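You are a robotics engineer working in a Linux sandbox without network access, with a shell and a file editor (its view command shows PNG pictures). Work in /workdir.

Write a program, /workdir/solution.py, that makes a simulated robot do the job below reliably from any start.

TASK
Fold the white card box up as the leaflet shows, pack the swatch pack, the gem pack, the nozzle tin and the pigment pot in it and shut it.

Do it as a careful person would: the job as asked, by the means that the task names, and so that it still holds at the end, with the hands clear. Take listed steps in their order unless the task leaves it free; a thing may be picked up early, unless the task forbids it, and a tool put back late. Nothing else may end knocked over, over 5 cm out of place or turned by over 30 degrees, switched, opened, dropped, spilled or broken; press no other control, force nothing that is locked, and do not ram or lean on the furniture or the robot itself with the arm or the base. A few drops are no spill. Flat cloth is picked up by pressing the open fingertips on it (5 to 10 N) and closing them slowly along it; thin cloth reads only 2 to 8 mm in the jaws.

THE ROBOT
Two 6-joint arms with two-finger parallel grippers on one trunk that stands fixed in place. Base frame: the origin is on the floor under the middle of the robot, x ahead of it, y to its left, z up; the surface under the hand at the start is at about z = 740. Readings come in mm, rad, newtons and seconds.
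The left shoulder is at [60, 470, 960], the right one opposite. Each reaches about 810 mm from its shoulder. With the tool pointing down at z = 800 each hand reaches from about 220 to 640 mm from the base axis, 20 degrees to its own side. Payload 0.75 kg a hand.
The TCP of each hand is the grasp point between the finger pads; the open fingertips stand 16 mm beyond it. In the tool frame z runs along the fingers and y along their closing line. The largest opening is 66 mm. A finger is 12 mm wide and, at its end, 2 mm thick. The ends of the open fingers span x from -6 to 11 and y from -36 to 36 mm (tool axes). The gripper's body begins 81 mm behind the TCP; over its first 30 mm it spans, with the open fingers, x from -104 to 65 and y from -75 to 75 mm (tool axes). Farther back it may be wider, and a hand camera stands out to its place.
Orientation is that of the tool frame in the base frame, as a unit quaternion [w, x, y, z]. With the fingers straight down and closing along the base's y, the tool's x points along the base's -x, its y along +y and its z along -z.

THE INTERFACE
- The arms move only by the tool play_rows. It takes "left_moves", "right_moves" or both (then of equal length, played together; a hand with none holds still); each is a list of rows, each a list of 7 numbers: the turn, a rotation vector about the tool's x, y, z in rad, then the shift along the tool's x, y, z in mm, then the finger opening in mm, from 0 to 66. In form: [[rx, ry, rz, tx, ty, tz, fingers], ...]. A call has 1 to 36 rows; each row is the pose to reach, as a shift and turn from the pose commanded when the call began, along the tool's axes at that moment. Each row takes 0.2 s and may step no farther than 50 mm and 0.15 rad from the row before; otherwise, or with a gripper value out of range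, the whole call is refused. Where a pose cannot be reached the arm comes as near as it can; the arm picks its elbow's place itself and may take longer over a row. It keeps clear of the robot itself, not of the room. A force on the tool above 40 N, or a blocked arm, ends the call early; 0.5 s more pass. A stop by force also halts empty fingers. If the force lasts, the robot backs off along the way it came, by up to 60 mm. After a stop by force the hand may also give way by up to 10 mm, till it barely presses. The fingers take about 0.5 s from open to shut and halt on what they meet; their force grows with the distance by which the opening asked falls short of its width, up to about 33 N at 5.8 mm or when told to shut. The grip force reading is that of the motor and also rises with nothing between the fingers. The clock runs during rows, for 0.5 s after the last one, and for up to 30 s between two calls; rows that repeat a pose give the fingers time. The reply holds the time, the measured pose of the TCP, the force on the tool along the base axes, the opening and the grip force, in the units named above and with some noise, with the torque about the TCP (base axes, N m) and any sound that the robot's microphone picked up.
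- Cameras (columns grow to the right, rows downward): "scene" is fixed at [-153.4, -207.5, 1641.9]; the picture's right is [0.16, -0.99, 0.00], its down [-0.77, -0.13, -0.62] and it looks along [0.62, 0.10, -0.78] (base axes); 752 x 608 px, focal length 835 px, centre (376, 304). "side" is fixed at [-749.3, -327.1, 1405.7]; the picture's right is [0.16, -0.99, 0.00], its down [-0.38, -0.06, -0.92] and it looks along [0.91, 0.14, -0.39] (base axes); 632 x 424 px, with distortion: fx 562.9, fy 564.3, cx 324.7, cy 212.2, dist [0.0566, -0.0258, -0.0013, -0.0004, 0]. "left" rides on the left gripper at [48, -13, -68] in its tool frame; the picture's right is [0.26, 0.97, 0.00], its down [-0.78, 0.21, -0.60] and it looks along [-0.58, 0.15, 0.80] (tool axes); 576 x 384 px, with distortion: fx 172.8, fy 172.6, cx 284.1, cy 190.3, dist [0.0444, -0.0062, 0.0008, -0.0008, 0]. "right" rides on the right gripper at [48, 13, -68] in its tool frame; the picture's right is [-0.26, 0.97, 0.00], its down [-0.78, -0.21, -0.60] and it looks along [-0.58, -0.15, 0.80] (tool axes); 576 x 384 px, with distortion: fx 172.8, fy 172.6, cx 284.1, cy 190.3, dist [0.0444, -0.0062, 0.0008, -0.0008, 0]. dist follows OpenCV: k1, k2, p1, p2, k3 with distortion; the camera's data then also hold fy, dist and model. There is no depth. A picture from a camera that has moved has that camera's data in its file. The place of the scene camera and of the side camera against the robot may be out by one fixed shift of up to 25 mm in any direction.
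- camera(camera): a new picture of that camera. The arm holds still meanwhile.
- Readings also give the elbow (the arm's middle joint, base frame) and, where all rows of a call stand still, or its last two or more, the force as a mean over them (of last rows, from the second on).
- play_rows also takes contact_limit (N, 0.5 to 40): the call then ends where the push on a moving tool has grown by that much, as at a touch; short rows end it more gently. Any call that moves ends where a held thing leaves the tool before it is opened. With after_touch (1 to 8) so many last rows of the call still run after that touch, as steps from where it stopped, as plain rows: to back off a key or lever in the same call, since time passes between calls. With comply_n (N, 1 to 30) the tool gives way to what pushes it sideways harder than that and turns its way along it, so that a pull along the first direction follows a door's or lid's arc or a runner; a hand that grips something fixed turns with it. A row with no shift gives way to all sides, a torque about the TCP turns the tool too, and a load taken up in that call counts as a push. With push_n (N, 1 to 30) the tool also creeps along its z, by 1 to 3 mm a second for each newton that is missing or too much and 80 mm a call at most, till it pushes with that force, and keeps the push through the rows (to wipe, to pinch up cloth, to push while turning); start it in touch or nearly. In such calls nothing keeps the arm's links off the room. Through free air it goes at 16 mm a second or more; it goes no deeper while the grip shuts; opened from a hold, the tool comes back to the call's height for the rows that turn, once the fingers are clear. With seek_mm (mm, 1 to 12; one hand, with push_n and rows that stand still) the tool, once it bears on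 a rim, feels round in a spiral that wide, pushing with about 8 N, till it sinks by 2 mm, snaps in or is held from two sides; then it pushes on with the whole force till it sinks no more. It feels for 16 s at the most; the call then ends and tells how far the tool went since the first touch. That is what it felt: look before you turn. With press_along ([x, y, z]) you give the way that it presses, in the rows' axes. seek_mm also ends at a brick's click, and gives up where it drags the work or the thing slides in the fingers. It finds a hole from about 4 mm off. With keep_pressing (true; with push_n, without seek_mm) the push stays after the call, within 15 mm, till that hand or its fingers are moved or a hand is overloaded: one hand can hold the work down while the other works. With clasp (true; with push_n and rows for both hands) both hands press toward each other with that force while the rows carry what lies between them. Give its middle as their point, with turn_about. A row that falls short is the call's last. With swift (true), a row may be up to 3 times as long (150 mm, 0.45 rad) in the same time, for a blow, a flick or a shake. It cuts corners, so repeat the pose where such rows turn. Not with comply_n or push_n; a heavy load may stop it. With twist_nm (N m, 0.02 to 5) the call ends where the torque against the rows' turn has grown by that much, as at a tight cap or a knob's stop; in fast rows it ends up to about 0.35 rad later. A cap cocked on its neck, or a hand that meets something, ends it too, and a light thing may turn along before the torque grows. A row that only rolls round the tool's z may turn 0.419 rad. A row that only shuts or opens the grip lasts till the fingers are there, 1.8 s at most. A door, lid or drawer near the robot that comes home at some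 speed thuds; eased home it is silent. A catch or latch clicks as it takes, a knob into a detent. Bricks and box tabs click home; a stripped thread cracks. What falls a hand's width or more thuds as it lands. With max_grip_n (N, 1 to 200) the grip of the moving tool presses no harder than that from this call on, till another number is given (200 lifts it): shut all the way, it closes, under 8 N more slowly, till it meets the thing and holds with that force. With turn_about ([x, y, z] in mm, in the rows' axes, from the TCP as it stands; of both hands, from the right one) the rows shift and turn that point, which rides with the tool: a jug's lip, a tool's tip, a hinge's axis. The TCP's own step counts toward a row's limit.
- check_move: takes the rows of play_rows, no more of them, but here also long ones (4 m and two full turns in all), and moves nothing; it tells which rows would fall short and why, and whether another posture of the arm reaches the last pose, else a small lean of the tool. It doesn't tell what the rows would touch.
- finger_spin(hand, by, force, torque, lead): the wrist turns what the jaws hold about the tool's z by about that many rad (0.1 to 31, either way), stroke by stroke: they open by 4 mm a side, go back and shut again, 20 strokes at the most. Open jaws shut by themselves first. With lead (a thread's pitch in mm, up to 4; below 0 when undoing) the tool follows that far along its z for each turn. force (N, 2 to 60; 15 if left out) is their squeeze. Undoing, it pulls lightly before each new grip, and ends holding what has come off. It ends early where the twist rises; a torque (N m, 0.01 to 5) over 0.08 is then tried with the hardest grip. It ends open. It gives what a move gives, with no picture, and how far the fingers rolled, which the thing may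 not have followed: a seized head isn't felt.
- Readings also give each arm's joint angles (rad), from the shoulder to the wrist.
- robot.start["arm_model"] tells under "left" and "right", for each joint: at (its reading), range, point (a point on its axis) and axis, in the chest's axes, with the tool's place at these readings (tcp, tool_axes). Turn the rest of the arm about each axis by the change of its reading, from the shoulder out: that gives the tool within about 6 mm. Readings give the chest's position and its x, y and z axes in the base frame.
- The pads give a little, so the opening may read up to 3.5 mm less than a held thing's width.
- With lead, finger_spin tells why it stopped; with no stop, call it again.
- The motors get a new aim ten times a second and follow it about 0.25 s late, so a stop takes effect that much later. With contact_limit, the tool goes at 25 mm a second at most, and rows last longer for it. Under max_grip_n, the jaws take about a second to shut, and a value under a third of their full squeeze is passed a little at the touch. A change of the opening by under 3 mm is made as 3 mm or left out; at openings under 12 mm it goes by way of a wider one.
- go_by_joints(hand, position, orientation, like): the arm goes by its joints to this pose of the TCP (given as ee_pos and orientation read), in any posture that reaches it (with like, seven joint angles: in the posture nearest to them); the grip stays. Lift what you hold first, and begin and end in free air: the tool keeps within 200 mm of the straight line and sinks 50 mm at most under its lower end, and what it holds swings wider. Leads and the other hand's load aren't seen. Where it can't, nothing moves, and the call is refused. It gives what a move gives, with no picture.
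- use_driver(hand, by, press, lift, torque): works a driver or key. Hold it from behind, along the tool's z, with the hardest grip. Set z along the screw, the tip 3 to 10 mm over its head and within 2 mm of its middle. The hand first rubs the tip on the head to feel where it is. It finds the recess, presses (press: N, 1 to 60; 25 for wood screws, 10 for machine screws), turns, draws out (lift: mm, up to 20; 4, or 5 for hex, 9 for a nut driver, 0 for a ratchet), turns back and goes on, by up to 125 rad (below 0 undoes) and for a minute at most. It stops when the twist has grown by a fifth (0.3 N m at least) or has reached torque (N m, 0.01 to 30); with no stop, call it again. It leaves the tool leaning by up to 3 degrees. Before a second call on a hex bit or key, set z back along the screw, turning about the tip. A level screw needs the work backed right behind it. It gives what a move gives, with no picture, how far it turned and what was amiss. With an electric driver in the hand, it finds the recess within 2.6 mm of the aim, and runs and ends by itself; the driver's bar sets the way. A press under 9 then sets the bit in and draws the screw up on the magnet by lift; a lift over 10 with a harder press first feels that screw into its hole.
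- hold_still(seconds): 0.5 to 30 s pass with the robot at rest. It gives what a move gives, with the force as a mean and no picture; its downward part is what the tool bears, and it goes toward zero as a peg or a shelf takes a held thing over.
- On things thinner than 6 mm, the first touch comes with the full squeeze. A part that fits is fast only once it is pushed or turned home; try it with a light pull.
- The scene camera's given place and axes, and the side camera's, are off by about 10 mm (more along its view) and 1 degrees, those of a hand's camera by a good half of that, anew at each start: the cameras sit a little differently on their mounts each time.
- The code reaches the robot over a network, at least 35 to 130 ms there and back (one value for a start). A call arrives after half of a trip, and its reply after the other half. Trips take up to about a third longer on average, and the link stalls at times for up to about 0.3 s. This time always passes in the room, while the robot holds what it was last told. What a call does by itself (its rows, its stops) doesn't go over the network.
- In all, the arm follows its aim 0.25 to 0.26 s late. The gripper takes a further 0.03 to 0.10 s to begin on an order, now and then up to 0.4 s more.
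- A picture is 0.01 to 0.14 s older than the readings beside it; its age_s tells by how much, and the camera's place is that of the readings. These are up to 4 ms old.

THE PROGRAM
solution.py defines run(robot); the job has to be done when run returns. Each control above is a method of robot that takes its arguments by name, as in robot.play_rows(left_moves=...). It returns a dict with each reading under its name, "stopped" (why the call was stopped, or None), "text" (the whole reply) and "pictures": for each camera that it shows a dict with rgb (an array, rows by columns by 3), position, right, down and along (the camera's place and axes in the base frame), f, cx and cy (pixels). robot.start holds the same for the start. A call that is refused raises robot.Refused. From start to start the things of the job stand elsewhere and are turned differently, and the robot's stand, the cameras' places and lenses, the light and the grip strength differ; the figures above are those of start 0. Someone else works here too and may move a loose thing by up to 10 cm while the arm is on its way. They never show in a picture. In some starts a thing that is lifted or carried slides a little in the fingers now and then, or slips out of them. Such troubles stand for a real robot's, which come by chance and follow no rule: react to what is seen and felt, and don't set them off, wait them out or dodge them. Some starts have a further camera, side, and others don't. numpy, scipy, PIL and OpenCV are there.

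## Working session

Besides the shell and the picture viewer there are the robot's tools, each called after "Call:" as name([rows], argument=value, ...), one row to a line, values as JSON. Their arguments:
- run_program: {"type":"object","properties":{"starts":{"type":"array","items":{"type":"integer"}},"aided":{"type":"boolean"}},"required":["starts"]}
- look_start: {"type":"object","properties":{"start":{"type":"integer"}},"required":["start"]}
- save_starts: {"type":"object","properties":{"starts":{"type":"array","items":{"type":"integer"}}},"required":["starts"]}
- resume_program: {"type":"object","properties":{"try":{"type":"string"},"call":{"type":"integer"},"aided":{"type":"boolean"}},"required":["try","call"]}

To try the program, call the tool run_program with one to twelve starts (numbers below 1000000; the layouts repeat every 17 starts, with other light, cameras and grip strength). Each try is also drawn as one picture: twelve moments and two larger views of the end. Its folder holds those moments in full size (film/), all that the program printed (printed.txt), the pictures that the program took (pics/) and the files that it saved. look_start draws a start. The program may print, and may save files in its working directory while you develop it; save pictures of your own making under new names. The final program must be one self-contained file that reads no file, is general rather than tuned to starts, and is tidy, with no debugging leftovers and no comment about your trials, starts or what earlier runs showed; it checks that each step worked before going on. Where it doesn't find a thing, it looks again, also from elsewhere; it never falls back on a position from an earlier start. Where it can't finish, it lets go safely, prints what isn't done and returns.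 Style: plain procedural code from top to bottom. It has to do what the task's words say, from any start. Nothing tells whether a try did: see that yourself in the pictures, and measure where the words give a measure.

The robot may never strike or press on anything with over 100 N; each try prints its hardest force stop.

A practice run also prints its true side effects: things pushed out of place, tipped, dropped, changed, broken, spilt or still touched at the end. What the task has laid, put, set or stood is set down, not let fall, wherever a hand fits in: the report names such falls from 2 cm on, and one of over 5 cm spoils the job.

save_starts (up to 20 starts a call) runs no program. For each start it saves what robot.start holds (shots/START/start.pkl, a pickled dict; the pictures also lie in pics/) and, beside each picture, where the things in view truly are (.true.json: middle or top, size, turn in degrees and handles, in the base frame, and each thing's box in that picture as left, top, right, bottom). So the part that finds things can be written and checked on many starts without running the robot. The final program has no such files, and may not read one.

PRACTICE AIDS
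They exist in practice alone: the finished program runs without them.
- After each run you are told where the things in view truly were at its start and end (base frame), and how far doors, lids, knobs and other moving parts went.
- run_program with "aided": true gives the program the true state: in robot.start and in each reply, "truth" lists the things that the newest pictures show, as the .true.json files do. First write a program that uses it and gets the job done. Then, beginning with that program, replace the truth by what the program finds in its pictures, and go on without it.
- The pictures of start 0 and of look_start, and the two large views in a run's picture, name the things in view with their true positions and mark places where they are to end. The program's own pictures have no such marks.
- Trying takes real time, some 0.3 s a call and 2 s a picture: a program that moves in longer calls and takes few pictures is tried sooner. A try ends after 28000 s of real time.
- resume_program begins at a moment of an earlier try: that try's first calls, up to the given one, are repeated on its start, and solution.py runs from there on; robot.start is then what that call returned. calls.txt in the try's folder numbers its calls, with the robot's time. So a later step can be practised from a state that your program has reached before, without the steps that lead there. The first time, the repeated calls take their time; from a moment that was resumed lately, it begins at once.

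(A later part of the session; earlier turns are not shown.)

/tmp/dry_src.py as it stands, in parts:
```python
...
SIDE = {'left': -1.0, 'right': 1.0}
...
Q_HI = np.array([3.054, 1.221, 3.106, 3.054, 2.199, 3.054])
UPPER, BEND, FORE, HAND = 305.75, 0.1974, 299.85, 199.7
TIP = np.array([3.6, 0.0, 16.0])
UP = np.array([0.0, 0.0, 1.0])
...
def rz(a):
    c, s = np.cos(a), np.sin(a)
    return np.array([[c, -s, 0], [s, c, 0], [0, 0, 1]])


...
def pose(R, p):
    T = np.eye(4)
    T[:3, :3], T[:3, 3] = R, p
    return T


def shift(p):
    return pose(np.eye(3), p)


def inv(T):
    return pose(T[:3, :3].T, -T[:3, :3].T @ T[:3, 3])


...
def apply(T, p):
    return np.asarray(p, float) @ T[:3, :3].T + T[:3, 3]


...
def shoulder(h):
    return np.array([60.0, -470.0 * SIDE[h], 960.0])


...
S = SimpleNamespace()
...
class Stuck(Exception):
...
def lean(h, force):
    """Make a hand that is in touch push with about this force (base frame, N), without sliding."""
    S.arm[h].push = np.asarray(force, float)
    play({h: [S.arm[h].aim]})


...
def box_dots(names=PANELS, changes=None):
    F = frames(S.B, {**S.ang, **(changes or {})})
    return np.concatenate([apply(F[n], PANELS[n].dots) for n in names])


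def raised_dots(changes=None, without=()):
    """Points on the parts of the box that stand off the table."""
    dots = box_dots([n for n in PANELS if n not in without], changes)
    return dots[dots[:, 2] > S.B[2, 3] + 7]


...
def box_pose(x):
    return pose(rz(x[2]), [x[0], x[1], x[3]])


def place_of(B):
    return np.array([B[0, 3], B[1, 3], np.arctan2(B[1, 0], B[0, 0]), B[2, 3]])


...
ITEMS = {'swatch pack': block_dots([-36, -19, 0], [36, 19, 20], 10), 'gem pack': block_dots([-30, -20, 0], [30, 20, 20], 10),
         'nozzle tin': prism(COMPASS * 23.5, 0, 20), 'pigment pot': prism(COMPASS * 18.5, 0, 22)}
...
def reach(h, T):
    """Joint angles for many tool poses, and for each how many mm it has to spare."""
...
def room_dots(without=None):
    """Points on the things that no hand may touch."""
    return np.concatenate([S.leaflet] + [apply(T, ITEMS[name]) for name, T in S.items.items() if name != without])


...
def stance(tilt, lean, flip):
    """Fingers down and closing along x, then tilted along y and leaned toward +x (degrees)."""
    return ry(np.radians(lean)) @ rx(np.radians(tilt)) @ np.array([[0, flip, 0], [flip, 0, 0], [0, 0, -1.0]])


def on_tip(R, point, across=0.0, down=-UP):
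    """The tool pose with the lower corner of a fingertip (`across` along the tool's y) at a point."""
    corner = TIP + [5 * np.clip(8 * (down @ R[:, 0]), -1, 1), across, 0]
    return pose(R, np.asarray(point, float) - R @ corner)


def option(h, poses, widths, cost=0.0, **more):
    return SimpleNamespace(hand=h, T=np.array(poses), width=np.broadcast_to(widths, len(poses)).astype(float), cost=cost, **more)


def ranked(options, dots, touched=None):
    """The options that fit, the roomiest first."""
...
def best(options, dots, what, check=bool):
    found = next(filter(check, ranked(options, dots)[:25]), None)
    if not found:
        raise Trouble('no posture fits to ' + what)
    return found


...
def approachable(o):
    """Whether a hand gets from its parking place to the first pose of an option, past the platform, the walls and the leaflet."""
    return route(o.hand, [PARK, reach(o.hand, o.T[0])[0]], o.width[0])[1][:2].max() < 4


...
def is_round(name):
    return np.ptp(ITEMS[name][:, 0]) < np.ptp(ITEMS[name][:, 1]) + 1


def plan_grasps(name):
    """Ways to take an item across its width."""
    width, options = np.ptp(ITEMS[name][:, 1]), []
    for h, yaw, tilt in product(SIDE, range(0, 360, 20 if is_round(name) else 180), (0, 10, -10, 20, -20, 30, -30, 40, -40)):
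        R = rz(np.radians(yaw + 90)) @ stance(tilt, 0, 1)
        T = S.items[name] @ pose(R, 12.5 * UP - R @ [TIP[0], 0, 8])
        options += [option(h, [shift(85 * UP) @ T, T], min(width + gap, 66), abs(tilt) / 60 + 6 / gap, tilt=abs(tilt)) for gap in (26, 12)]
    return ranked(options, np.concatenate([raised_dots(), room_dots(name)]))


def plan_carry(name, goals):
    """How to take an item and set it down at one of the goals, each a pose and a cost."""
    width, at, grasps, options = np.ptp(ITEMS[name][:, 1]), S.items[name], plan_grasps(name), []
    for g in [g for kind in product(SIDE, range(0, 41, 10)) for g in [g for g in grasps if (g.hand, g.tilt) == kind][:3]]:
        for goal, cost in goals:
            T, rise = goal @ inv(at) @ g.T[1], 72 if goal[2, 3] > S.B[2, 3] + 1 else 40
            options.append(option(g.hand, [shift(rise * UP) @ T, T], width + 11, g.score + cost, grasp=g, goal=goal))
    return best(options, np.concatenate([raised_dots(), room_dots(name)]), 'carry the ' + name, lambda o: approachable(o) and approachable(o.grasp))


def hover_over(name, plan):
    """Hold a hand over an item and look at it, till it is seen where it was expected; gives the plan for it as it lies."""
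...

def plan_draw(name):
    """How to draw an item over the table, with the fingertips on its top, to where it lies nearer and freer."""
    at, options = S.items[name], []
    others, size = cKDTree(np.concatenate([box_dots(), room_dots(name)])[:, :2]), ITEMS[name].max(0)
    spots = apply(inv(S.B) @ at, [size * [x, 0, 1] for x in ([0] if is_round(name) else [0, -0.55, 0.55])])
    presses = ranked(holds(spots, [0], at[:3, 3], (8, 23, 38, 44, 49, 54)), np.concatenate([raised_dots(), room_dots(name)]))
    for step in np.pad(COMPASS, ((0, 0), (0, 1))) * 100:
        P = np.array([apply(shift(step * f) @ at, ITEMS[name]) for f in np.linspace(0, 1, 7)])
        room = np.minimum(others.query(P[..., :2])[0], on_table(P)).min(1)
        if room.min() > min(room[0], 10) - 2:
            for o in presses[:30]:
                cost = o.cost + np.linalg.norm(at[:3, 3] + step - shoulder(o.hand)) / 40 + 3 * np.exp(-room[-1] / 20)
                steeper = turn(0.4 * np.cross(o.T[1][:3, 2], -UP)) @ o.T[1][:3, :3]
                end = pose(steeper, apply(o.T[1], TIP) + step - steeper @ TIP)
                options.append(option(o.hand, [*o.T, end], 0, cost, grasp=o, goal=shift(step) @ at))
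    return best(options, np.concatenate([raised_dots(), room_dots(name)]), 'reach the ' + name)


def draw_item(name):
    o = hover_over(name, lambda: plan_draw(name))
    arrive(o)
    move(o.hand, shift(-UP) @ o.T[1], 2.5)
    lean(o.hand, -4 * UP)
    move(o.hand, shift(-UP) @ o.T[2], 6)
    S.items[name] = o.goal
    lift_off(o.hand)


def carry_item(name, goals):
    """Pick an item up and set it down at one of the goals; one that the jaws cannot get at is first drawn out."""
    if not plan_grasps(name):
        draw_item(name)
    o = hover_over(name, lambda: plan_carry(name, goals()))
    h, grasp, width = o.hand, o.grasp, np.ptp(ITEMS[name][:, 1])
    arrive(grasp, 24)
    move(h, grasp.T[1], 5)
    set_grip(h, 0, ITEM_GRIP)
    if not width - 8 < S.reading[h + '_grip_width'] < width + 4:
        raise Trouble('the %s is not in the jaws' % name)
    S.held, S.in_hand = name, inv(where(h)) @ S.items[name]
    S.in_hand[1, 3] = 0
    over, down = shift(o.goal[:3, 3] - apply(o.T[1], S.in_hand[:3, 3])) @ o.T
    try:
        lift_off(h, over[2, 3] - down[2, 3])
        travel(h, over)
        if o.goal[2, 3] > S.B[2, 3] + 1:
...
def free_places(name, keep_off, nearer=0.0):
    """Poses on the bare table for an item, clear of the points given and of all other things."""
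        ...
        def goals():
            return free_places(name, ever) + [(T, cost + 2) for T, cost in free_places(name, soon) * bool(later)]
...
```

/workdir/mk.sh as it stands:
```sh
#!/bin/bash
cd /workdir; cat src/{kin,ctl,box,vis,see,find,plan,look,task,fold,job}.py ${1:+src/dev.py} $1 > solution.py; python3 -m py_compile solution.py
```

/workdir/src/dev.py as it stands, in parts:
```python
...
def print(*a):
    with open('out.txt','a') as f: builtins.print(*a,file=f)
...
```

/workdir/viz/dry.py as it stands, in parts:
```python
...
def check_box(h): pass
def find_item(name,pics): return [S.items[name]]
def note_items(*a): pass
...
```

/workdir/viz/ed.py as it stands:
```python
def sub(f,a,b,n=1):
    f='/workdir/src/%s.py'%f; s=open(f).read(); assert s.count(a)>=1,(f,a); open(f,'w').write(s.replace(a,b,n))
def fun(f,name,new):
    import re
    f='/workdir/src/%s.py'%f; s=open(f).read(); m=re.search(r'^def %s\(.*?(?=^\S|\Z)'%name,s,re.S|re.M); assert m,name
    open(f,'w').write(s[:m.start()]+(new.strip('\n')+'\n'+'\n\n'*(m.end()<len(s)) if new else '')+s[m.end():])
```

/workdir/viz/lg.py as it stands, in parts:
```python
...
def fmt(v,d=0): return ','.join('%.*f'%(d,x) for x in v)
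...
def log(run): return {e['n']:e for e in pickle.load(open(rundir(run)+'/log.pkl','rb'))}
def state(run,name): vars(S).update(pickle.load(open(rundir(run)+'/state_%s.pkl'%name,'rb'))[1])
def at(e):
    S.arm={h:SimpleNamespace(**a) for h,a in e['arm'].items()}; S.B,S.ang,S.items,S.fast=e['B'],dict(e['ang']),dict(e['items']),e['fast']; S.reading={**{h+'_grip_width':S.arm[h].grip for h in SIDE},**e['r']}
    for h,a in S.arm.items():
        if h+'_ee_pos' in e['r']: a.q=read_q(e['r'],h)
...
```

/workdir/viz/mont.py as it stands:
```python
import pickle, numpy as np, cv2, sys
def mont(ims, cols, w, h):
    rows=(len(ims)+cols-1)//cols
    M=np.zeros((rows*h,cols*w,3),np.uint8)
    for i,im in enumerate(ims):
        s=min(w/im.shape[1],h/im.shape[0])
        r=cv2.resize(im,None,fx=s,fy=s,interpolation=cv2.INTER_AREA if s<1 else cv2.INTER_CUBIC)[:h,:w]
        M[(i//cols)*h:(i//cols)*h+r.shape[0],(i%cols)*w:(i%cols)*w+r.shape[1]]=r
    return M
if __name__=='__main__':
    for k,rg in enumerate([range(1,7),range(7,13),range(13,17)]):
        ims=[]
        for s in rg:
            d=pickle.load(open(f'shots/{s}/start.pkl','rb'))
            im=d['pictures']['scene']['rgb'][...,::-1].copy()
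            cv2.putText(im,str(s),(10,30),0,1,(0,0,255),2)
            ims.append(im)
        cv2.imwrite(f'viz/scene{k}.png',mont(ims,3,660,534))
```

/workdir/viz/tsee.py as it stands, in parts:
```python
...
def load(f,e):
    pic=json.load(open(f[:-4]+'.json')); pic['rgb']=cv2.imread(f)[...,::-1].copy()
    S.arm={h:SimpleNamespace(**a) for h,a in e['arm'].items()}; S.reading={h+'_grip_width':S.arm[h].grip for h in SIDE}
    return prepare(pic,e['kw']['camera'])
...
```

```bash
cd /workdir && cp -r src old/src10 && sed -i 's/def find_item(name,pics): return/def find_item(name,pics,floor=0): return/' viz/dry.py && cat > /tmp/e.py <<'EOF'
exec(open('/workdir/viz/ed.py').read())
fun('task','plan_grasps','''
def plan_grasps(name):
    """Ways to take an item across its width: by its middle or, failing that, by one end."""
    width, dots = np.ptp(ITEMS[name][:, 1]), np.concatenate([raised_dots(), room_dots(name)])
    for along in (0, ITEMS[name][:, 0].max() / (5 if is_round(name) else 2)):
        options = []
        for h, yaw, tilt in product(SIDE, range(0, 360, 20 if is_round(name) else 180), range(-50, 51, 10)):
            R = rz(np.radians(yaw + 90)) @ stance(tilt, 0, 1)
            T = S.items[name] @ pose(R, 12.5 * UP - R @ [TIP[0], 0, 8] - along * np.sign(tilt) * rz(np.radians(yaw + 90))[:, 1])
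            options += [option(h, [shift(85 * UP) @ T, T], min(width + gap, 66), abs(tilt) / 60 + 6 / gap, tilt=abs(tilt)) for gap in (26, 12)]
        options = ranked(options, dots)
        if options:
            break
    return options
''')
sub('task','product(SIDE, range(0, 41, 10))','product(SIDE, range(0, 51, 10))')
sub('task',"lean(o.hand, -4 * UP)","lean(o.hand, -10 * UP)")
EOF
python3 /tmp/e.py && cat > /tmp/t.py <<'EOF'
exec(open('/workdir/viz/lg.py').read().split("if __name__")[0])
import inspect
print(inspect.getsource(at)[:600] if False else '')
EOF
cat viz/lg.py | head -50
```

```text
import sys,pickle,glob,json,re
exec(''.join(open('/workdir/src/%s.py'%n).read() for n in 'kin ctl box vis see find plan look task fold job'.split()))
sys.path.insert(0,'/workdir/viz')
np.set_printoptions(precision=1,suppress=True,linewidth=200)
def fmt(v,d=0): return ','.join('%.*f'%(d,x) for x in v)
def rundir(run): return min(glob.glob('/workdir/runs/'+run+'*'),key=len)
def log(run): return {e['n']:e for e in pickle.load(open(rundir(run)+'/log.pkl','rb'))}
def state(run,name): vars(S).update(pickle.load(open(rundir(run)+'/state_%s.pkl'%name,'rb'))[1])
def at(e):
    S.arm={h:SimpleNamespace(**a) for h,a in e['arm'].items()}; S.B,S.ang,S.items,S.fast=e['B'],dict(e['ang']),dict(e['items']),e['fast']; S.reading={**{h+'_grip_width':S.arm[h].grip for h in SIDE},**e['r']}
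    for h,a in S.arm.items():
        if h+'_ee_pos' in e['r']: a.q=read_q(e['r'],h)
def trace(run,a,b,hands=None):
    L=log(run); last={}
    for n in range(a,b+1):
        if n not in L: print(n,"refused"); continue
        e=L[n]
        if e['call']=='camera': print(n,'camera',e['kw']['camera']); continue
        at(e); Bi=inv(S.B); s='%d %s'%(n,'<'.join(x for x in e['by'][::-1] if x not in('g','<lambda>','play'))[:22])
        for h in hands or SIDE:
            p=apply(Bi@where(h),TIP); w=e['r'].get(h+'_grip_width',0); F=Bi[:3,:3]@e['r'][h+'_wrist_force']
            if h not in last or np.abs(last[h]-np.r_[p,w]).max()>0.4 or hands: s+=' |%s %s miss %s F %s w%.1f/%.0f f%.0f'%(h[0],fmt(p),fmt(p-apply(Bi@aimed(h),TIP),1),fmt(F),w,S.arm[h].grip,e['r'][h+'_finger_force'])
            last[h]=np.r_[p,w]
        print(s,e['r'].get('heard') or '')
def picture(run,n):
    L=log(run); cams=[k for k in sorted(L) if L[k]['call']=='camera']
    fs=sorted(glob.glob(rundir(run)+'/pics/*.png'),key=lambda f:int(re.search(r'(\d+)_\w+.png',f)[1]))[-len(cams):]
    f=fs[cams.index(n)]; at(L[n]); pic=json.load(open(f[:-4]+'.json')); pic['rgb']=cv2.imread(f)[...,::-1].copy()
    return prepare(pic,L[n]['kw']['camera'])
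def overlay(pic,B,angles,tag='',z=2):
    im=cv2.resize(pic['rgb'][...,::-1],None,fx=z,fy=z,interpolation=cv2.INTER_CUBIC); e=edges_seen(pic,camera_pose(pic),frames(B,angles),list(PANELS),2)
    for a,o,n,f in zip(e.at,e.off,e.n,e.found):
        p=(a-o*n)*z; cv2.circle(im,(int(p[0]),int(p[1])),1,(0,200,0) if f and abs(o)<1.3 else (0,0,255),-1)
    cv2.putText(im,tag,(4,20),0,.7,(0,0,255),2); return im
from mont import mont
if __name__=='__main__' and len(sys.argv)>3: trace(sys.argv[1],int(sys.argv[2]),int(sys.argv[3]),sys.argv[4:])
```

```bash
cd /workdir && cat > /tmp/t.py <<'EOF'
exec(open('/workdir/viz/lg.py').read().split("if __name__")[0])
state('066_start4','6'); L=log('066_start4'); at(L[683]); e=L[684]; S.items=dict(e['items']); S.packed=set(e['packed'])
print({k:fmt(T[:2,3])+':%d'%np.degrees(place_of(T)[2]) for k,T in S.items.items()},S.packed)
n='swatch pack'
g=plan_grasps(n); print(len(g),[(o.hand,o.tilt,fmt(o.margins)) for o in g[:5]])
o=plan_carry(n,free_places(n,box_dots(),100)); print(o.hand,o.grasp.tilt,o.goal[:3,3],o.margins)
# reach map for a pack at various headings
keep=S.items[n]
for r in (700,720,740,760,780,800):
    row=[]
    for a in range(0,180,15):
        S.items={n:box_pose([60+r*0.88,-470+r*0.475,np.radians(28.4+a),740])}
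        row.append('%d%s'%(len(plan_grasps(n))>0,''))
    out=[]
    for m in ('nozzle tin','pigment pot'):
        S.items={m:box_pose([60+r*0.88,-470+r*0.475,0,740])}; out.append(len(plan_grasps(m)))
    print(r,' '.join(row),out)
EOF
python3 /tmp/t.py; (python3 viz/dry.py 0 1 2 3 4 5 6 7 8 > /tmp/d1.txt & python3 viz/dry.py 9 10 11 12 13 14 15 16 > /tmp/d2.txt; wait); cat /tmp/d1.txt /tmp/d2.txt | sed 's/|find_ever //; s/|fold_//g' | cut -c1-420
```

```text
{'swatch pack': '725,-119:31', 'gem pack': '695,156:34', 'nozzle tin': '571,231:136', 'pigment pot': '622,304:140'} set()
0 []
L0 376,-154,40 cpu 20 sim 1622 calls 662: |centre_bl gem>548,278 noz>596,206 slide>402,5,92 side ears fron lid |pack_item swa>356,-346 swa>box gem>box noz>box pig>box |shut_box
L1 295,-124,32 cpu 21 sim 1655 calls 681: |centre_bl swa>548,278 pig>596,350 slide>359,-38,32 slide>402,20,80 side ears fron lid slide>392,20,86 |pack_item swa>box gem>box noz>428,182 noz>box pig>box |shut_box
L2 333,-16,96 cpu 18 sim 1521 calls 621: |centre_bl gem>332,302 slide>392,-10,96 side ears fron lid |pack_item swa>box gem>box noz>box pig>box |shut_box
L3 378,-55,57 cpu 19 sim 1569 calls 636: |centre_bl swa>572,398 slide>402,5,92 side ears fron lid |pack_item swa>box gem>box noz>box pig>box |shut_box
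L4 304,-179,77 cpu 22 sim 1656 calls 677: |centre_bl swa>308,-706 noz>572,206 pig>620,278 slide>412,-25,92 side slide>402,-40,92 ears fron lid |pack_item swa>box draw gem>595,134 draw gem>495,134 gem>box noz>box pig>box |shut_box
L5 487,-49,105 cpu 19 sim 1578 calls 650: |centre_bl gem>500,302 noz>308,278 slide>402,5,92 side ears fron lid |pack_item swa>box gem>box noz>box pig>box |shut_box
L6 344,-154,113 cpu 20 sim 1581 calls 647: |centre_bl gem>500,326 pig>380,398 slide>402,5,92 side ears fron lid |pack_item swa>box gem>box noz>box pig>box |shut_box
L7 454,-114,113 cpu 22 sim 1573 calls 647: |centre_bl swa>548,326 noz>404,302 slide>402,5,92 side ears fron lid |pack_item swa>box gem>box noz>box pig>box |shut_box
L8 451,-26,92 cpu 18 sim 1529 calls 628: |centre_bl gem>428,398 slide>402,5,92 side ears fron lid |pack_item swa>box gem>box noz>box pig>box |shut_box
L9 320,-30,121 cpu 20 sim 1580 calls 650: |centre_bl swa>572,374 pig>524,278 slide>402,5,92 side ears fron lid |pack_item swa>box gem>box noz>box pig>box |shut_box
L10 293,-180,21 cpu 20 sim 1664 calls 684: |centre_bl swa>572,230 gem>500,158 pig>356,-418 slide>364,-78,21 gem>620,158 slide>388,-44,54 slide>412,-10,86 side ears fron lid |pack_item swa>box gem>box noz>box pig>box |shut_box
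L11 367,-51,120 cpu 20 sim 1617 calls 662: |centre_bl swa>380,326 gem>500,326 noz>572,446 slide>402,5,92 side ears fron lid |pack_item swa>box gem>box noz>box pig>box |shut_box
L12 286,-304,28 cpu 24 sim 1766 calls 732: |centre_bl swa>524,278 gem>620,-226 noz>596,206 pig>476,158 slide>356,-119,28 pig>476,206 slide>379,-57,60 pig>620,134 slide>402,5,92 side ears fron lid |pack_item swa>box gem>box noz>box pig>box |shut_box
L13 418,-43,91 cpu 18 sim 1550 calls 628: |centre_bl pig>572,422 slide>402,5,91 side ears fron lid |pack_item swa>box gem>box noz>box pig>box |shut_box
L14 342,-120,79 cpu 21 sim 1605 calls 653: |centre_bl gem>308,-658 noz>548,254 pig>596,326 slide>402,5,86 side ears fron lid |pack_item swa>box gem>box noz>box pig>box |shut_box
L15 344,-46,69 cpu 18 sim 1525 calls 620: |centre_bl slide>402,5,92 side ears fron lid |pack_item swa>box gem>box noz>box pig>box |shut_box
L16 436,-69,85 cpu 20 sim 1584 calls 649: |centre_bl gem>548,302 noz>548,446 slide>402,5,92 side ears fron lid |pack_item swa>box gem>box noz>box pig>box |shut_boxTraceback (most recent call last):
  File "/tmp/t.py", line 6, in <module>
    o=plan_carry(n,free_places(n,box_dots(),100)); print(o.hand,o.grasp.tilt,o.goal[:3,3],o.margins)
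  File "<string>", line 1237, in plan_carry
  File "<string>", line 946, in best
Trouble: no posture fits to carry the swatch pack
```

```bash
cd /workdir && cat > /tmp/t.py <<'EOF'
exec(open('/workdir/viz/lg.py').read().split("if __name__")[0])
state('066_start4','6'); L=log('066_start4'); at(L[683]); e=L[684]; S.items=dict(e['items']); S.packed=set(e['packed'])
print('off',{h:a.off*1000 for h,a in S.arm.items()},Q_HI,HAND)
name='swatch pack'; dots=np.concatenate([raised_dots(), room_dots(name)])
for tilt in (30,35,40,45,50,55):
  for along in (0,18,26):
    yaw=180
    R = rz(np.radians(yaw + 90)) @ stance(tilt, 0, 1)
    T = S.items[name] @ pose(R, 12.5 * UP - R @ [TIP[0], 0, 8] - along * np.sign(tilt) * rz(np.radians(yaw + 90))[:, 1])
    o=option('right',[shift(85*UP)@T,T],60)
    ranked([o],dots); print(tilt,along,fmt(T[:3,3]),fmt(T[:3,2],2),fmt(o.margins),fmt(reach('right',T)[0],2))
EOF
python3 /tmp/t.py
```

```text
off {'left': array([ -3. ,   3.7,  -2.6,  17.2, -10.2,  80.5]), 'right': array([-13.8,   0.7,   3.3,  12.1,   8.3, -59.7])} [3.1 1.2 3.1 3.1 2.2 3.1] 199.7
30 0 719,-123,757 0.43,0.26,-0.87 -51,-99,-99,-99 0.49,1.42,0.19,0.03,0.99,3.12
30 18 704,-132,757 0.43,0.26,-0.87 -42,-99,-99,-99 0.49,1.42,0.19,0.03,0.99,3.12
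30 26 697,-136,757 0.43,0.26,-0.87 -42,-99,-99,-99 0.49,1.42,0.19,0.03,0.99,3.12
35 0 719,-123,757 0.49,0.30,-0.82 -45,-99,-99,-99 0.49,1.44,0.19,0.04,0.89,3.11
35 18 704,-132,757 0.49,0.30,-0.82 -45,-99,-99,-99 0.49,1.44,0.19,0.04,0.89,3.11
35 26 697,-136,757 0.49,0.30,-0.82 -46,-99,-99,-99 0.49,1.44,0.19,0.04,0.89,3.11
40 0 719,-123,756 0.55,0.33,-0.77 -49,-99,-99,-99 0.49,1.46,0.19,0.05,0.78,3.10
40 18 703,-132,756 0.55,0.33,-0.77 -24,-99,-99,-99 0.48,1.33,0.45,0.06,0.65,3.09
40 26 696,-137,756 0.55,0.33,-0.77 -8,-99,-99,-99 0.48,1.25,0.61,0.07,0.57,3.07
45 0 718,-123,755 0.61,0.36,-0.71 -53,-99,-99,-99 0.49,1.48,0.19,0.07,0.67,3.09
45 18 703,-133,755 0.61,0.36,-0.71 -7,-99,-99,-99 0.48,1.25,0.67,0.11,0.43,3.04
45 26 696,-137,755 0.61,0.36,-0.71 -0,-99,-99,-99 0.48,1.20,0.77,0.13,0.38,3.02
50 0 718,-123,754 0.66,0.40,-0.64 -23,-99,-99,-99 0.48,1.33,0.55,0.13,0.39,3.02
50 18 703,-133,754 0.66,0.40,-0.64 0,-38,99,-99 0.48,1.21,0.80,0.20,0.26,2.94
50 26 696,-137,754 0.66,0.40,-0.64 3,-38,99,-99 0.48,1.17,0.88,0.25,0.22,2.90
55 0 718,-124,754 0.70,0.42,-0.57 -15,-99,-99,-99 0.48,1.29,0.68,0.27,0.21,2.88
55 18 703,-133,754 0.70,0.42,-0.57 -13,-99,-99,-99 0.48,1.19,0.88,0.54,0.11,2.61
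55 26 696,-137,754 0.70,0.42,-0.57 -18,-99,-99,-99 0.48,1.16,0.96,0.78,0.08,2.37
```

```bash
cd /workdir && python3 viz/lg.py 067_start4 684 712 right | cut -c1-170; cat src/expB.py
```

```text
684 swing<travel<hover_ove |r -93,-295,97 miss 0.6,-2.1,3.0 F -4,7,2 w66.0/66 f0 
685 camera right
686 swing<travel<park<over |r -349,104,324 miss 0.4,-0.1,-3.8 F 2,-3,2 w66.0/66 f0 
687 swing<travel<overview |r -350,105,323 miss -0.4,0.8,-4.3 F 2,-3,1 w66.0/66 f0 
688 camera left
689 swing<travel<overview |r -350,105,323 miss -0.6,1.0,-4.4 F 2,-3,0 w66.0/66 f0 
690 camera left
691 swing<travel<overview |r -350,106,323 miss -0.7,1.2,-4.5 F 1,-3,1 w66.0/66 f0 
692 camera left
693 swing<travel<park<over |r -350,106,323 miss -0.7,1.6,-4.5 F 1,-2,1 w66.0/66 f0 
694 swing<travel<overview |r -269,193,325 miss 0.4,2.8,0.6 F -2,2,-3 w66.0/66 f0 
695 camera right
696 swing<travel<overview |r -182,111,315 miss 0.5,4.0,2.5 F -4,3,-1 w66.0/66 f0 
697 camera right
698 swing<travel<overview |r -148,-24,328 miss 2.4,2.4,1.6 F -3,5,-2 w66.0/66 f0 
699 camera right
700 swing<travel<hover_ove |r -98,-295,98 miss -2.9,-0.5,4.2 F -3,8,1 w0.0/0 f26 
701 move<arrive<draw_item |r -97,-297,35 miss -1.9,-2.5,3.3 F -4,7,2 w0.0/0 f25 
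702 settle<arrive<draw_ite |r -93,-296,32 miss 1.5,-1.3,0.2 F -3,8,2 w0.0/0 f26 
703 settle<arrive<draw_ite |r -95,-292,30 miss -0.4,2.5,-1.5 F -3,5,2 w0.0/0 f26 
704 settle<arrive<draw_ite |r -94,-294,34 miss 1.1,0.8,2.6 F -5,9,2 w0.0/0 f26 
705 move<draw_item |r -94,-296,26 miss 1.2,-0.9,3.1 F -4,7,2 w0.0/0 f26 
706 lean<draw_item |r -93,-295,23 miss 1.5,-0.3,0.4 F 1,-0,3 w0.0/0 f26 
707 move<draw_item |r -149,-204,8 miss -2.8,4.7,-14.4 F 3,-6,-3 w0.0/0 f26 
708 move<lift_off<draw_ite |r -148,-207,25 miss -1.8,1.9,-3.7 F 2,-2,-3 w0.0/0 f26 
709 move<lift_off<draw_ite |r -147,-211,94 miss -0.9,-2.4,1.0 F -0,0,-2 w0.0/0 f26 
710 camera right
711 swing<travel<hover_ove |r -136,-227,92 miss -0.5,-2.4,1.7 F -2,6,0 w66.0/66 f0 
712 camera right
def t1():
    def after(r,*a): peek('drawn',('right',)); print(item_errs())
    hook('draw_item',after)
    steps()
def run(robot): pick(robot,{('066_start4',683):t1})
```

```bash
cd /workdir && ./mk.sh src/expB.py
```

```text
(no output)
```

Call:
resume_program(try="066_start4", call=683, aided=true)

```text
start 4: the program ran to its end; ended at 1469 s after 109 calls; force stops 0; side effects: none; picture: runs/068_start4/film.png
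truly, at the start (base frame, mm): white card box middle [304.0, -179.0, 741.0], turned 167.0 degrees; swatch pack middle [544.0, -46.0, 750.0], turned -107.0 degrees; white card box inside top [304.0, -181.0, 743.0], turned 167.0 degrees; gem pack middle [692.0, 160.0, 750.0], turned -146.0 degrees; nozzle tin middle [382.0, 65.0, 750.0], turned -130.0 degrees; pigment pot middle [536.0, 91.0, 751.0], turned 39.0 degrees; white card box left side middle [414.0, -205.0, 741.0], turned to -0.0 degrees (shut 90.0, open 0.0); white card box inner wall middle [341.0, -21.0, 741.0], turned to -0.0 degrees (shut 90.0, open 0.0); white card box left back ear middle [391.0, -304.0, 741.0], turned to 0.0 degrees (shut 90.0, open 0.0); white card box left front ear middle [437.0, -105.0, 741.0], turned to -0.0 degrees (shut 90.0, open 0.0); white card box back wall middle [281.0, -280.0, 741.0], turned to -0.0 degrees (shut 90.0, open 0.0); white card box front wall middle [327.0, -79.0, 741.0], turned to -0.0 degrees (shut 90.0, open 0.0); white card box wall top middle [334.0, -49.0, 741.0], turned to -0.0 degrees (shut 90.0, open 0.0); white card box right side middle [194.0, -154.0, 741.0], turned to 0.0 degrees (shut 90.0, open 0.0); white card box left lid wing middle [358.0, -401.0, 741.0], turned to 0.0 degrees (shut 90.0, open 0.0); white card box right back ear middle [171.0, -254.0, 741.0], turned to 0.0 degrees (shut 90.0, open 0.0)
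truly, at the end (base frame, mm): white card box middle [418.0, -28.0, 741.0], turned 180.0 degrees; swatch pack middle [726.0, -116.0, 750.0], turned -152.0 degrees; white card box inside top [418.0, -30.0, 743.0], turned 180.0 degrees; gem pack middle [692.0, 160.0, 750.0], turned -146.0 degrees; nozzle tin middle [570.0, 234.0, 750.0], turned -23.0 degrees; pigment pot middle [619.0, 304.0, 751.0], turned 70.0 degrees; white card box lid flap middle [416.0, -281.0, 846.0], turned to 62.8 degrees (shut 90.0, open 0.0); white card box right lid wing middle [334.0, -211.0, 811.0], turned to 87.6 degrees (shut 90.0, open 0.0); white card box left lid wing middle [500.0, -212.0, 811.0], turned to 86.0 degrees (shut 90.0, open 0.0); white card box lid middle [416.0, -218.0, 792.0], turned to 8.5 degrees (shut 90.0, open 0.0); white card box right back ear middle [360.0, -101.0, 768.0], turned to 88.8 degrees (shut 90.0, open 0.0); white card box left back ear middle [475.0, -103.0, 769.0], turned to 86.1 degrees (shut 90.0, open 0.0); white card box back wall middle [417.0, -130.0, 750.0], turned to 18.9 degrees (shut 90.0, open 0.0); white card box right side middle [331.0, -27.0, 768.0], turned to 89.1 degrees (shut 90.0, open 0.0); white card box wall top middle [419.0, 46.0, 795.0], turned to 74.5 degrees (shut 90.0, open 0.0); white card box left side middle [505.0, -28.0, 768.0], turned to 88.3 degrees (shut 90.0, open 0.0)
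truly, parts that move: white card box left side turns from 90 (shut) to 0 (open) degrees: -0 at the start, -0 to 88.3 on the way, 88.3 at the end; white card box inner wall turns from 90 (shut) to 0 (open) degrees: -0 at the start, -0 to 104.5 on the way, 104.5 at the end; white card box left back ear turns from 90 (shut) to 0 (open) degrees: 0 at the start, 0 to 86.1 on the way, 86.1 at the end; white card box left front ear turns from 90 (shut) to 0 (open) degrees: -0 at the start, -0 to -0 on the way, -0 at the end; white card box back wall turns from 90 (shut) to 0 (open) degrees: -0 at the start, -0 to 18.9 on the way, 18.9 at the end; white card box front wall turns from 90 (shut) to 0 (open) degrees: -0 at the start, -0 to 89.7 on the way, 89.7 at the end; white card box wall top turns from 90 (shut) to 0 (open) degrees: -0 at the start, -0 to 74.5 on the way, 74.5 at the end; white card box right side turns from 90 (shut) to 0 (open) degrees: 0 at the start, 0 to 89.1 on the way, 89.1 at the end
steps:2056 < t1:2087 < harness:2075
== fail call 792 t 1469
```

```bash
cd /workdir && cat runs/068_start4/out.txt | cut -c1-250 | head -30; python3 viz/lg.py 068_start4 700 712 right | cut -c1-170
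```

```text
from ('066_start4', 683) step 7
  [683] draw_item swatch pack
  [685] seek_item swatch pack
  [685] overview 
    hover r ['1,-5:3'] to 640,-170,740
  [710] drawn: 418,-28,741,90,0 S-=88 B+=88 B-=86 top=74 bw=18 lid=8 W+=87 W-=86 flap=62
swa -86,-54:3 gem 3,-4:0 noz 1,-3 pig 3,-0
  [710] carry_item swatch pack
Trying again: no posture fits to carry the swatch pack
    look[720] n1 420,-30,89 err 2,-2,-1 S+=89/89 S-=89/88 B+=88/89 B-=87/86 top=86/74 bw=19/19 lid=8/8 W+=87/88 W-=86/86 flap=63/63
  [720] draw_item swatch pack
  [722] seek_item swatch pack
  [722] overview 
    hover r ['-1,-2:-1'] to 655,-188,740
  [746] drawn: 418,-28,741,90,0 S-=88 B+=88 B-=86 top=74 bw=18 lid=8 W+=87 W-=86 flap=62
swa -71,-72:-1 gem 3,-4:0 noz 1,-3 pig 3,-0
  [746] carry_item swatch pack
Trying again: no posture fits to carry the swatch pack
    look[756] n1 420,-31,89 err 2,-3,-1 top=86/74
  [756] draw_item swatch pack
  [758] seek_item swatch pack
  [758] overview 
    hover r ['-1,-5:3'] to 639,-171,740
  [783] drawn: 418,-28,741,90,0 S-=88 B+=88 B-=86 top=74 bw=18 lid=8 W+=87 W-=86 flap=62
swa -87,-55:3 gem 3,-4:0 noz 1,-3 pig 3,-0
  [783] carry_item swatch pack
Trying again: no posture fits to carry the swatch pack
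    look[791] n1 420,-31,89 err 2,-3,-1 top=86/74
FAIL Stuck('the swatch pack is not in the box') persist:1509 < pack_items:1952 < steps:2056 < t1:2087 < harness:2075
== fail call 792 t 1469
700 swing<travel<hover_ove |r -98,-295,98 miss -3.2,-0.4,4.2 F -4,8,1 w0.0/0 f26 
701 move<arrive<draw_item |r -96,-297,35 miss -1.2,-2.3,3.1 F -3,8,2 w0.0/0 f26 
702 settle<arrive<draw_ite |r -94,-297,32 miss 0.6,-2.2,0.6 F -4,8,3 w0.0/0 f25 
703 settle<arrive<draw_ite |r -95,-292,32 miss -0.1,3.1,0.2 F -4,7,2 w0.0/0 f26 
704 settle<arrive<draw_ite |r -94,-293,32 miss 0.7,1.7,0.5 F -3,7,2 w0.0/0 f26 
705 move<draw_item |r -94,-296,23 miss 0.9,-0.8,0.5 F -3,7,2 w0.0/0 f26 
706 lean<draw_item |r -95,-296,22 miss 0.2,-1.2,-0.4 F 4,-4,10 w0.0/0 f26 
707 move<draw_item |r -149,-203,2 miss -3.3,5.5,-20.9 F 5,-8,-0 w0.0/0 f26 
708 move<lift_off<draw_ite |r -148,-208,24 miss -2.0,1.3,-4.9 F 0,-4,-3 w0.0/0 f26 
709 move<lift_off<draw_ite |r -147,-211,92 miss -0.9,-2.0,-0.8 F 0,-1,-2 w0.0/0 f26 
710 camera right
711 swing<travel<hover_ove |r -135,-227,92 miss 0.5,-2.0,2.1 F -4,10,0 w66.0/66 f0 
712 camera right
```

```bash
cd /workdir && cat > /tmp/e.py <<'EOF'
exec(open('/workdir/viz/ed.py').read())
fun('task','plan_grasps','''
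def plan_grasps(name):
    """Ways to take an item across its width: squarely by its middle or, failing that, by one end and askew."""
    half, width, dots = ITEMS[name][:, 0].max(), np.ptp(ITEMS[name][:, 1]), np.concatenate([raised_dots(), room_dots(name)])
    odd = [(5, 0, 0)] if is_round(name) else list(product((0.55 * half, -0.55 * half), (0, 15, -15, 28, -28), (0, 12, -12)))
    for ways in ([(0, 0, 0)], odd):
        options = []
        for (along, skew, slant), yaw, tilt in product(ways, range(0, 360, 20 if is_round(name) else 180), range(-50, 51, 5 if ways is odd else 10)):
            R = rz(np.radians(yaw + skew + 90)) @ stance(tilt, slant, 1)
            T = S.items[name] @ pose(R, rz(np.radians(yaw)) @ [along, 0, 12.5 + abs(slant) / 4] - R @ [TIP[0], 0, 8])
            span = (width + 12 * abs(np.sin(np.radians(skew)))) / np.cos(np.radians(skew)) + abs(slant) / 4
            options += [option(h, [shift(85 * UP) @ T, T], min(span + gap, 66), abs(tilt) / 60 + 6 / gap + abs(skew) / 30 + abs(slant) / 12,
                               tilt=abs(tilt), span=span, square=ways is not odd) for h, gap in product(SIDE, (26, 12))]
        options = ranked(options, dots)
        if options:
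            break
    return options
''')
fun('task','plan_carry','''
def plan_carry(name, goals):
    """How to take an item and set it down at one of the goals, each a pose and a cost; into the box it goes only in a square grip."""
    at, grasps, options = S.items[name], plan_grasps(name), []
    for g in [g for kind in product(SIDE, range(0, 51, 5)) for g in [g for g in grasps if (g.hand, g.tilt) == kind][:3]]:
        for goal, cost in goals:
            T, boxed = goal @ inv(at) @ g.T[1], goal[2, 3] > S.B[2, 3] + 1
            if g.square or not boxed:
                options.append(option(g.hand, [shift((72 if boxed else 40) * UP) @ T, T], min(g.span + 11, 66), g.score + cost, grasp=g, goal=goal))
    return best(options, np.concatenate([raised_dots(), room_dots(name)]), 'carry the ' + name, lambda o: approachable(o) and approachable(o.grasp))
''')
fun('task','plan_draw','')
fun('task','draw_item','')
sub('task','''    """Pick an item up and set it down at one of the goals; one that the jaws cannot get at is first drawn out."""
    if not plan_grasps(name):
        draw_item(name)
''','''    """Pick an item up and set it down at one of the goals."""
''')
sub('task',"< width + 4:","< grasp.span + 4:")
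sub('task','''    if not plan_grasps(name):
        return draw_item(name)
''','')
fun('plan','holds','''
def holds(spots, widths, near=None):
    """Ways to press the fingertips down on spots of the box (its own frame)."""
    out = []
    for h in SIDE:
        home = apply(inv(S.B), shoulder(h)) - np.mean(spots, 0)
        for way in np.arctan2(home[1], home[0]) + np.radians([-75, -50, -25, 0, 25, 50, 75]):
            for tilt, flip in product((8, 18, 28, 38), (1, -1)):
                R = rz(way + np.pi / 2) @ stance(tilt, 0, flip)
                for T in [S.B @ on_tip(R, spot) for spot in spots]:
                    cost = tilt / 150 + (0 if near is None else np.linalg.norm((T[:3, 3] - near)[:2]) / 250)
                    out += [option(h, [shift(70 * UP) @ T, T], width, cost + 0.25 * k) for k, width in enumerate(widths)]
    return out
''')
sub('dev',' draw_item','')
EOF
python3 /tmp/e.py; sed -i "/^wrap('draw_item'/d" viz/dry.py; cat > /tmp/t.py <<'EOF'
exec(open('/workdir/viz/lg.py').read().split("if __name__")[0])
import time
state('066_start4','6'); L=log('066_start4'); at(L[683]); e=L[684]; S.items=dict(e['items']); S.packed=set(e['packed'])
for n in ('swatch pack','gem pack'):
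  t=time.time(); g=plan_grasps(n); print(n,len(g),[(o.hand,o.tilt,round(o.span),round(o.cost,1),fmt(o.margins)) for o in g[:5]],time.time()-t)
o=plan_carry(n,free_places(n,box_dots(),100)); print(o.hand,o.grasp.tilt,o.goal[:3,3],o.margins)
for n in ('swatch pack','gem pack'):
 for r in (660,680,700,720,740,760):
    row=[]
    for a in range(0,180,15):
        S.items={n:box_pose([60+r*0.88,-470+r*0.475,np.radians(28.4+a),740])}
        g=plan_grasps(n); row.append('-' if not g else 'S' if g[0].square else 'o')
    out=[]
    for m in ('nozzle tin','pigment pot'):
        S.items={m:box_pose([60+r*0.88,-470+r*0.475,0,740])}; out.append(len(plan_grasps(m)))
    print(r,' '.join(row),out)
EOF
python3 /tmp/t.py
```

```text
swatch pack 0 [] 0.14013338088989258
gem pack 10 [('left', 35, 55, 2.7, '7,18,99,22'), ('left', 40, 55, 2.8, '14,11,99,17'), ('left', 35, 55, 3.0, '7,18,99,22'), ('left', 40, 55, 3.1, '14,11,99,17'), ('left', 35, 55, 2.7, '10,5,99,17')] 0.16701221466064453
left 35 [500.  158.  739.6] [63.1 18.3 99.  29. ]
660 S S S S o o o o o S S S [20, 20]
680 S S S o o o - o o o S S [12, 12]
700 S S o o o - - - o o o S [4, 4]
720 o o o o o - - - o o o o [0, 0]
740 o o o o - - - - - o o o [0, 0]
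760 - - - - - - - - - - - - [0, 0]
660 S S S S o o o o o S S S [20, 20]
680 S S S o o o - o o o S S [12, 12]
700 S S o o o - - - o o o S [4, 4]
720 o o o o o - - - o o o o [0, 0]
740 o o o - - - - - - - o o [0, 0]
760 - - - - - - - - - - - - [0, 0]
```

```bash
cd /workdir && grep -n "^GRID\|^CELL" src/*.py; sed -n '/^def find_item/,$p' src/find.py; python3 viz/top.py 4 14 10 12 >/dev/null 2>&1; ls -la viz/a.png
```

```text
src/find.py:4:CELL = 8.0
src/find.py:5:GRID = np.stack(np.meshgrid(np.arange(-100, 1000, CELL), np.arange(-850, 750, CELL), [741.0], indexing='ij'), -1)[:, :, 0]
def find_item(name, pics, floor=0.0):
    """The poses at which the pictures show an item that lies `floor` mm above the table, the surest first."""
    found = []
    for pic in pics:
        clear = np.maximum(pic['open'], pic['colour'].std(2) > 0.15 * pic['colour'].mean(2))
        for shape, colour in [p[1:] for p in PATCHES if p[0] == name]:
            mask = cv2.morphologyEx(colour(*np.moveaxis(pic['colour'], 2, 0)).astype(np.uint8), cv2.MORPH_CLOSE, np.ones((3, 3)))
            count, parts, stats, _ = cv2.connectedComponentsWithStats(mask)
            whole = [k for k in range(1, count) if 25 < stats[k, 4] < 30000 and clear[parts == k].mean() > 0.8]
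            found += [fit_patch(pic, parts == k, shape + floor * UP) for k in sorted(whole, key=lambda k: -stats[k, 4])[:6]]
    return [shift(floor * UP) @ B for _, B in sorted(filter(None, found), key=lambda f: f[0])]


def find_blank(pics):
    """Find the flat blank in the pictures and keep those that show it as views for the calibration."""
    tried = []
    for B in search_box(pics, 6):
        fits = [see_flat(pic, B) for pic in pics]
        tried.append((sum(max(f.agree - 0.55 * f.count, 0) for f in fits), B, fits))
        if sum(f.agree > max(0.75 * f.count, 250) for f in fits) > 1:
            break
    score, S.B, fits = max(tried, key=lambda t: t[0])
    if score < 40:
        raise Trouble('the flat box is not to be seen')
    S.places, S.views = [place_of(S.B)], []
    keep_views(fits)


def keep_views(fits):
    for f in fits:
        f.place = len(S.places) - 1
        S.views += [f] * bool(f.agree > max(70, 0.55 * f.count))
    return calibrate()
-rw-r--r-- 1 agent agent 1288922 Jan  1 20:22 viz/a.png
```

View /workdir/viz/a.png

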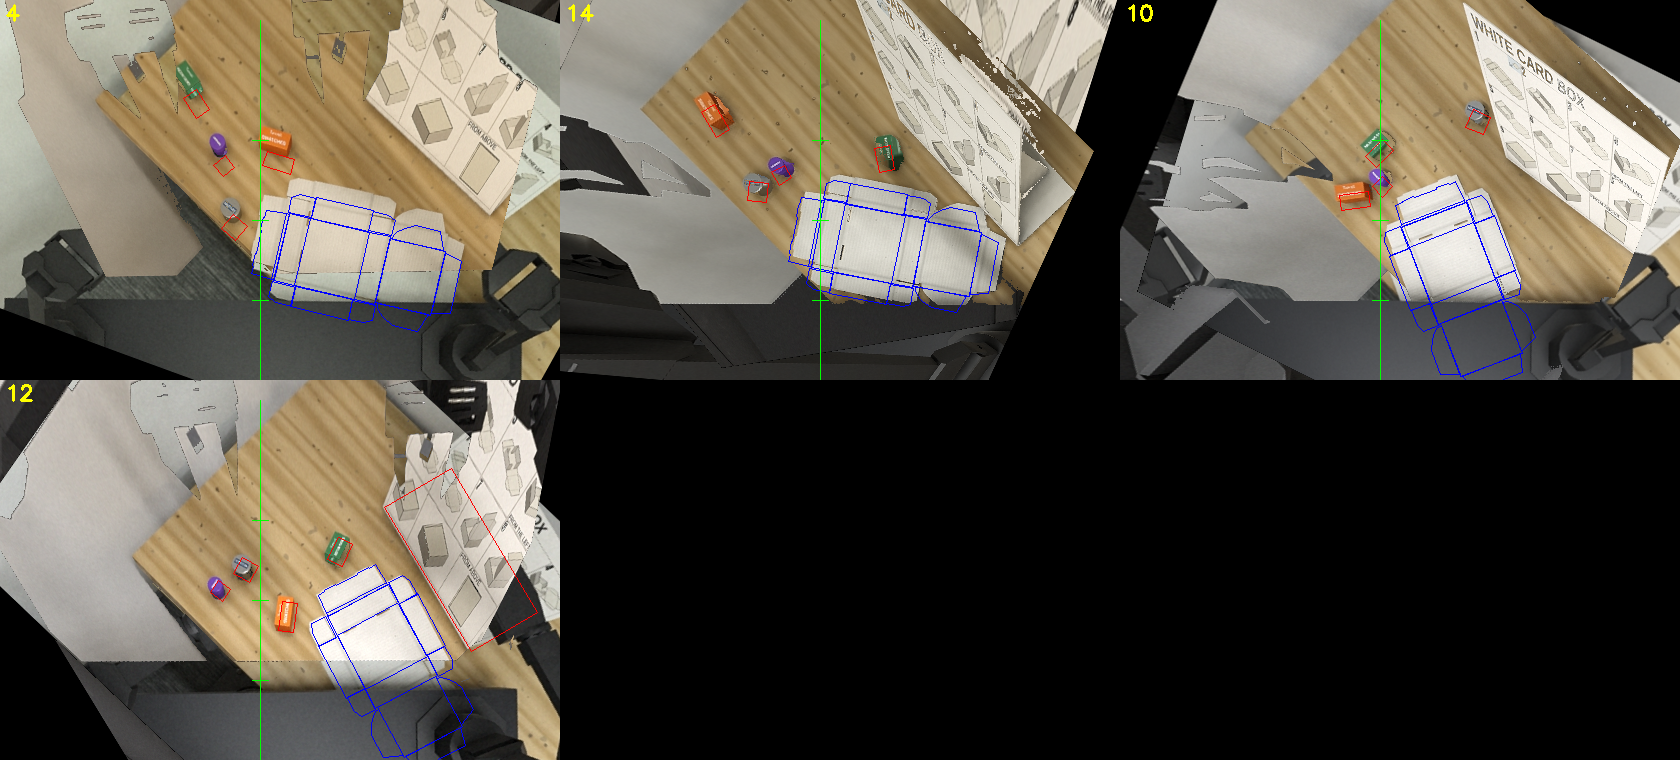

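```bash
cd /workdir && python3 viz/dry.py 4 | cut -c1-400; ls runs/066_start2 | head -30; cat > viz/ends.py <<'EOF'
import sys,glob,pickle
SH={'right side':'S+','left side':'S-','right front ear':'F+','left front ear':'F-','right back ear':'B+','left back ear':'B-','front wall':'fw','wall top':'top','inner wall':'in','back wall':'bw','lid':'lid','right lid wing':'W+','left lid wing':'W-','lid flap':'flap'}
for pre in sys.argv[2:]:
  for d in sorted(glob.glob('/workdir/runs/'+pre+'*')):
    L=pickle.load(open(d+'/log.pkl','rb')); last={}; row=[]
    for e in L:
        for t in e['r'].get('truth') or []:
            k=SH.get(t['name'].replace('white card box ',''))
            if k and e['call']=='camera':
                if k in sys.argv[1].split(',') and abs(t['now']-last.get(k,(0,0))[0])>1.5 and t['now']>66: row.append('%s=%.0f@%d'%(k,t['now'],e['n']))
                last[k]=(t['now'],e['n'])
    print(d[14:],' '.join(row)); print('     end',L[-1]['n'],' '.join('%s=%.0f%s'%(k,v,'' if n>L[-1]['n']-25 else '?') for k,(v,n) in last.items()))
EOF
python3 viz/ends.py top,in 066 061
```

```text
Trying again: the gem pack is not in the jaws
Trying again: the gem pack is not in the jaws
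Trying again: the gem pack is not in the jaws
Trying again: the gem pack is not in the jaws
Trying again: the gem pack is not in the jaws
Trying again: the gem pack is not in the jaws
L4 304,-179,77 cpu 25 sim 1554 calls 639: |find_ever |centre_bl swa>308,-706 noz>572,206 pig>620,278 slide>412,-25,92 |fold_side slide>402,-40,92 |fold_ears |fold_fron |fold_lid |pack_item swa>box FAIL the gem pack is not in the box
calls.txt
film
film.png
log.pkl
out.txt
pics
printed.txt
solution.py
state_1.key
state_1.pkl
state_2.key
state_2.pkl
state_3.key
state_3.pkl
state_4.key
state_4.pkl
state_5.key
state_5.pkl
state_6.key
state_6.pkl
state_7.key
state_7.pkl
state_8.key
state_8.pkl
066_start10 top=80@540 in=99@540 top=77@719 in=102@723
     end 893 S-=88? B-=87? F-=90 W-=90 bw=21? fw=90 lid=91 top=78 in=101 F+=90 B+=90 S+=89 W+=93 flap=89
066_start11 top=78@626 in=101@626
     end 966 W+=89 B+=88 flap=63 in=101 lid=-1 top=78 bw=24 fw=90 F-=90 S+=89 F+=90 S-=89 B-=88 W-=89
066_start2 top=84@408 in=96@408 top=90@690 in=89@690
     end 706 flap=88 in=89 W+=88 lid=92 top=90 F+=90 fw=90 W-=88 bw=23? B+=90 F-=90 S+=89 S-=89 B-=90?
066_start4 top=87@498 in=92@498 top=74@654 in=104@657
     end 701 W-=86 lid=8 B-=86 bw=19 flap=63 B+=89 S-=88 S+=89 in=104? top=74 W+=88 fw=90? F-=90? F+=90?
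066_start6 top=86@460 in=93@460 top=80@591 in=99@595
     end 807 W+=89 B+=90 lid=92 bw=89 flap=88 S+=89 W-=89 B-=87? in=99 top=80 F-=90 F+=90 fw=90 S-=89
066_start7 top=78@423 in=101@423 top=76@593 in=103@593 top=80@740 in=99@740
     end 757 W+=88 B+=90 S+=89 lid=93 bw=88 flap=87 in=99 top=80 fw=90 F+=90 F-=90 S-=88? B-=87? W-=89
061_start1 top=84@459 in=96@459 top=78@631 in=101@635 top=80@804 in=99@804 top=88@848 in=91@848 top=94@884 in=85@884
     end 1016 B-=89 W-=90 S-=91 bw=51 lid=53 F-=90 F+=90 S+=90 in=86 top=94 B+=87 fw=90 W+=82 flap=-9
061_start12 top=88@582 in=91@582 top=81@703 in=99@706
     end 883 S-=89 B-=90 F-=90 bw=90 fw=90 top=80 in=99 S+=89 W-=89 F+=90 lid=92 B+=90 W+=88 flap=88
061_start14 in=69@516
     end 542 flap=0? lid=0 W-=0? W+=0 bw=-0 B-=75 B+=84 S-=81 S+=85 in=69 top=37 F+=88 fw=52 F-=88
061_start3 top=84@460 in=96@460 top=78@588 in=101@588
     end 734 W-=88 flap=87 lid=93 B-=87? F+=90 bw=89 W+=89 S+=89 in=101 top=78 fw=90 F-=90 B+=90 S-=88?
061_start5 top=85@409 in=94@409 top=78@539 in=101@539
     end 691 W+=88 B+=90 flap=88 lid=92 in=101 top=78 F+=90 fw=90 F-=90 S+=89 S-=88? bw=89 B-=87? W-=88
061_start9 top=84@455 in=95@455
     end 726 W+=88 flap=88 in=95 B+=90 lid=92 top=84 F-=90 fw=90 bw=88 S-=89? F+=90 B-=89? S+=89 W-=89
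```

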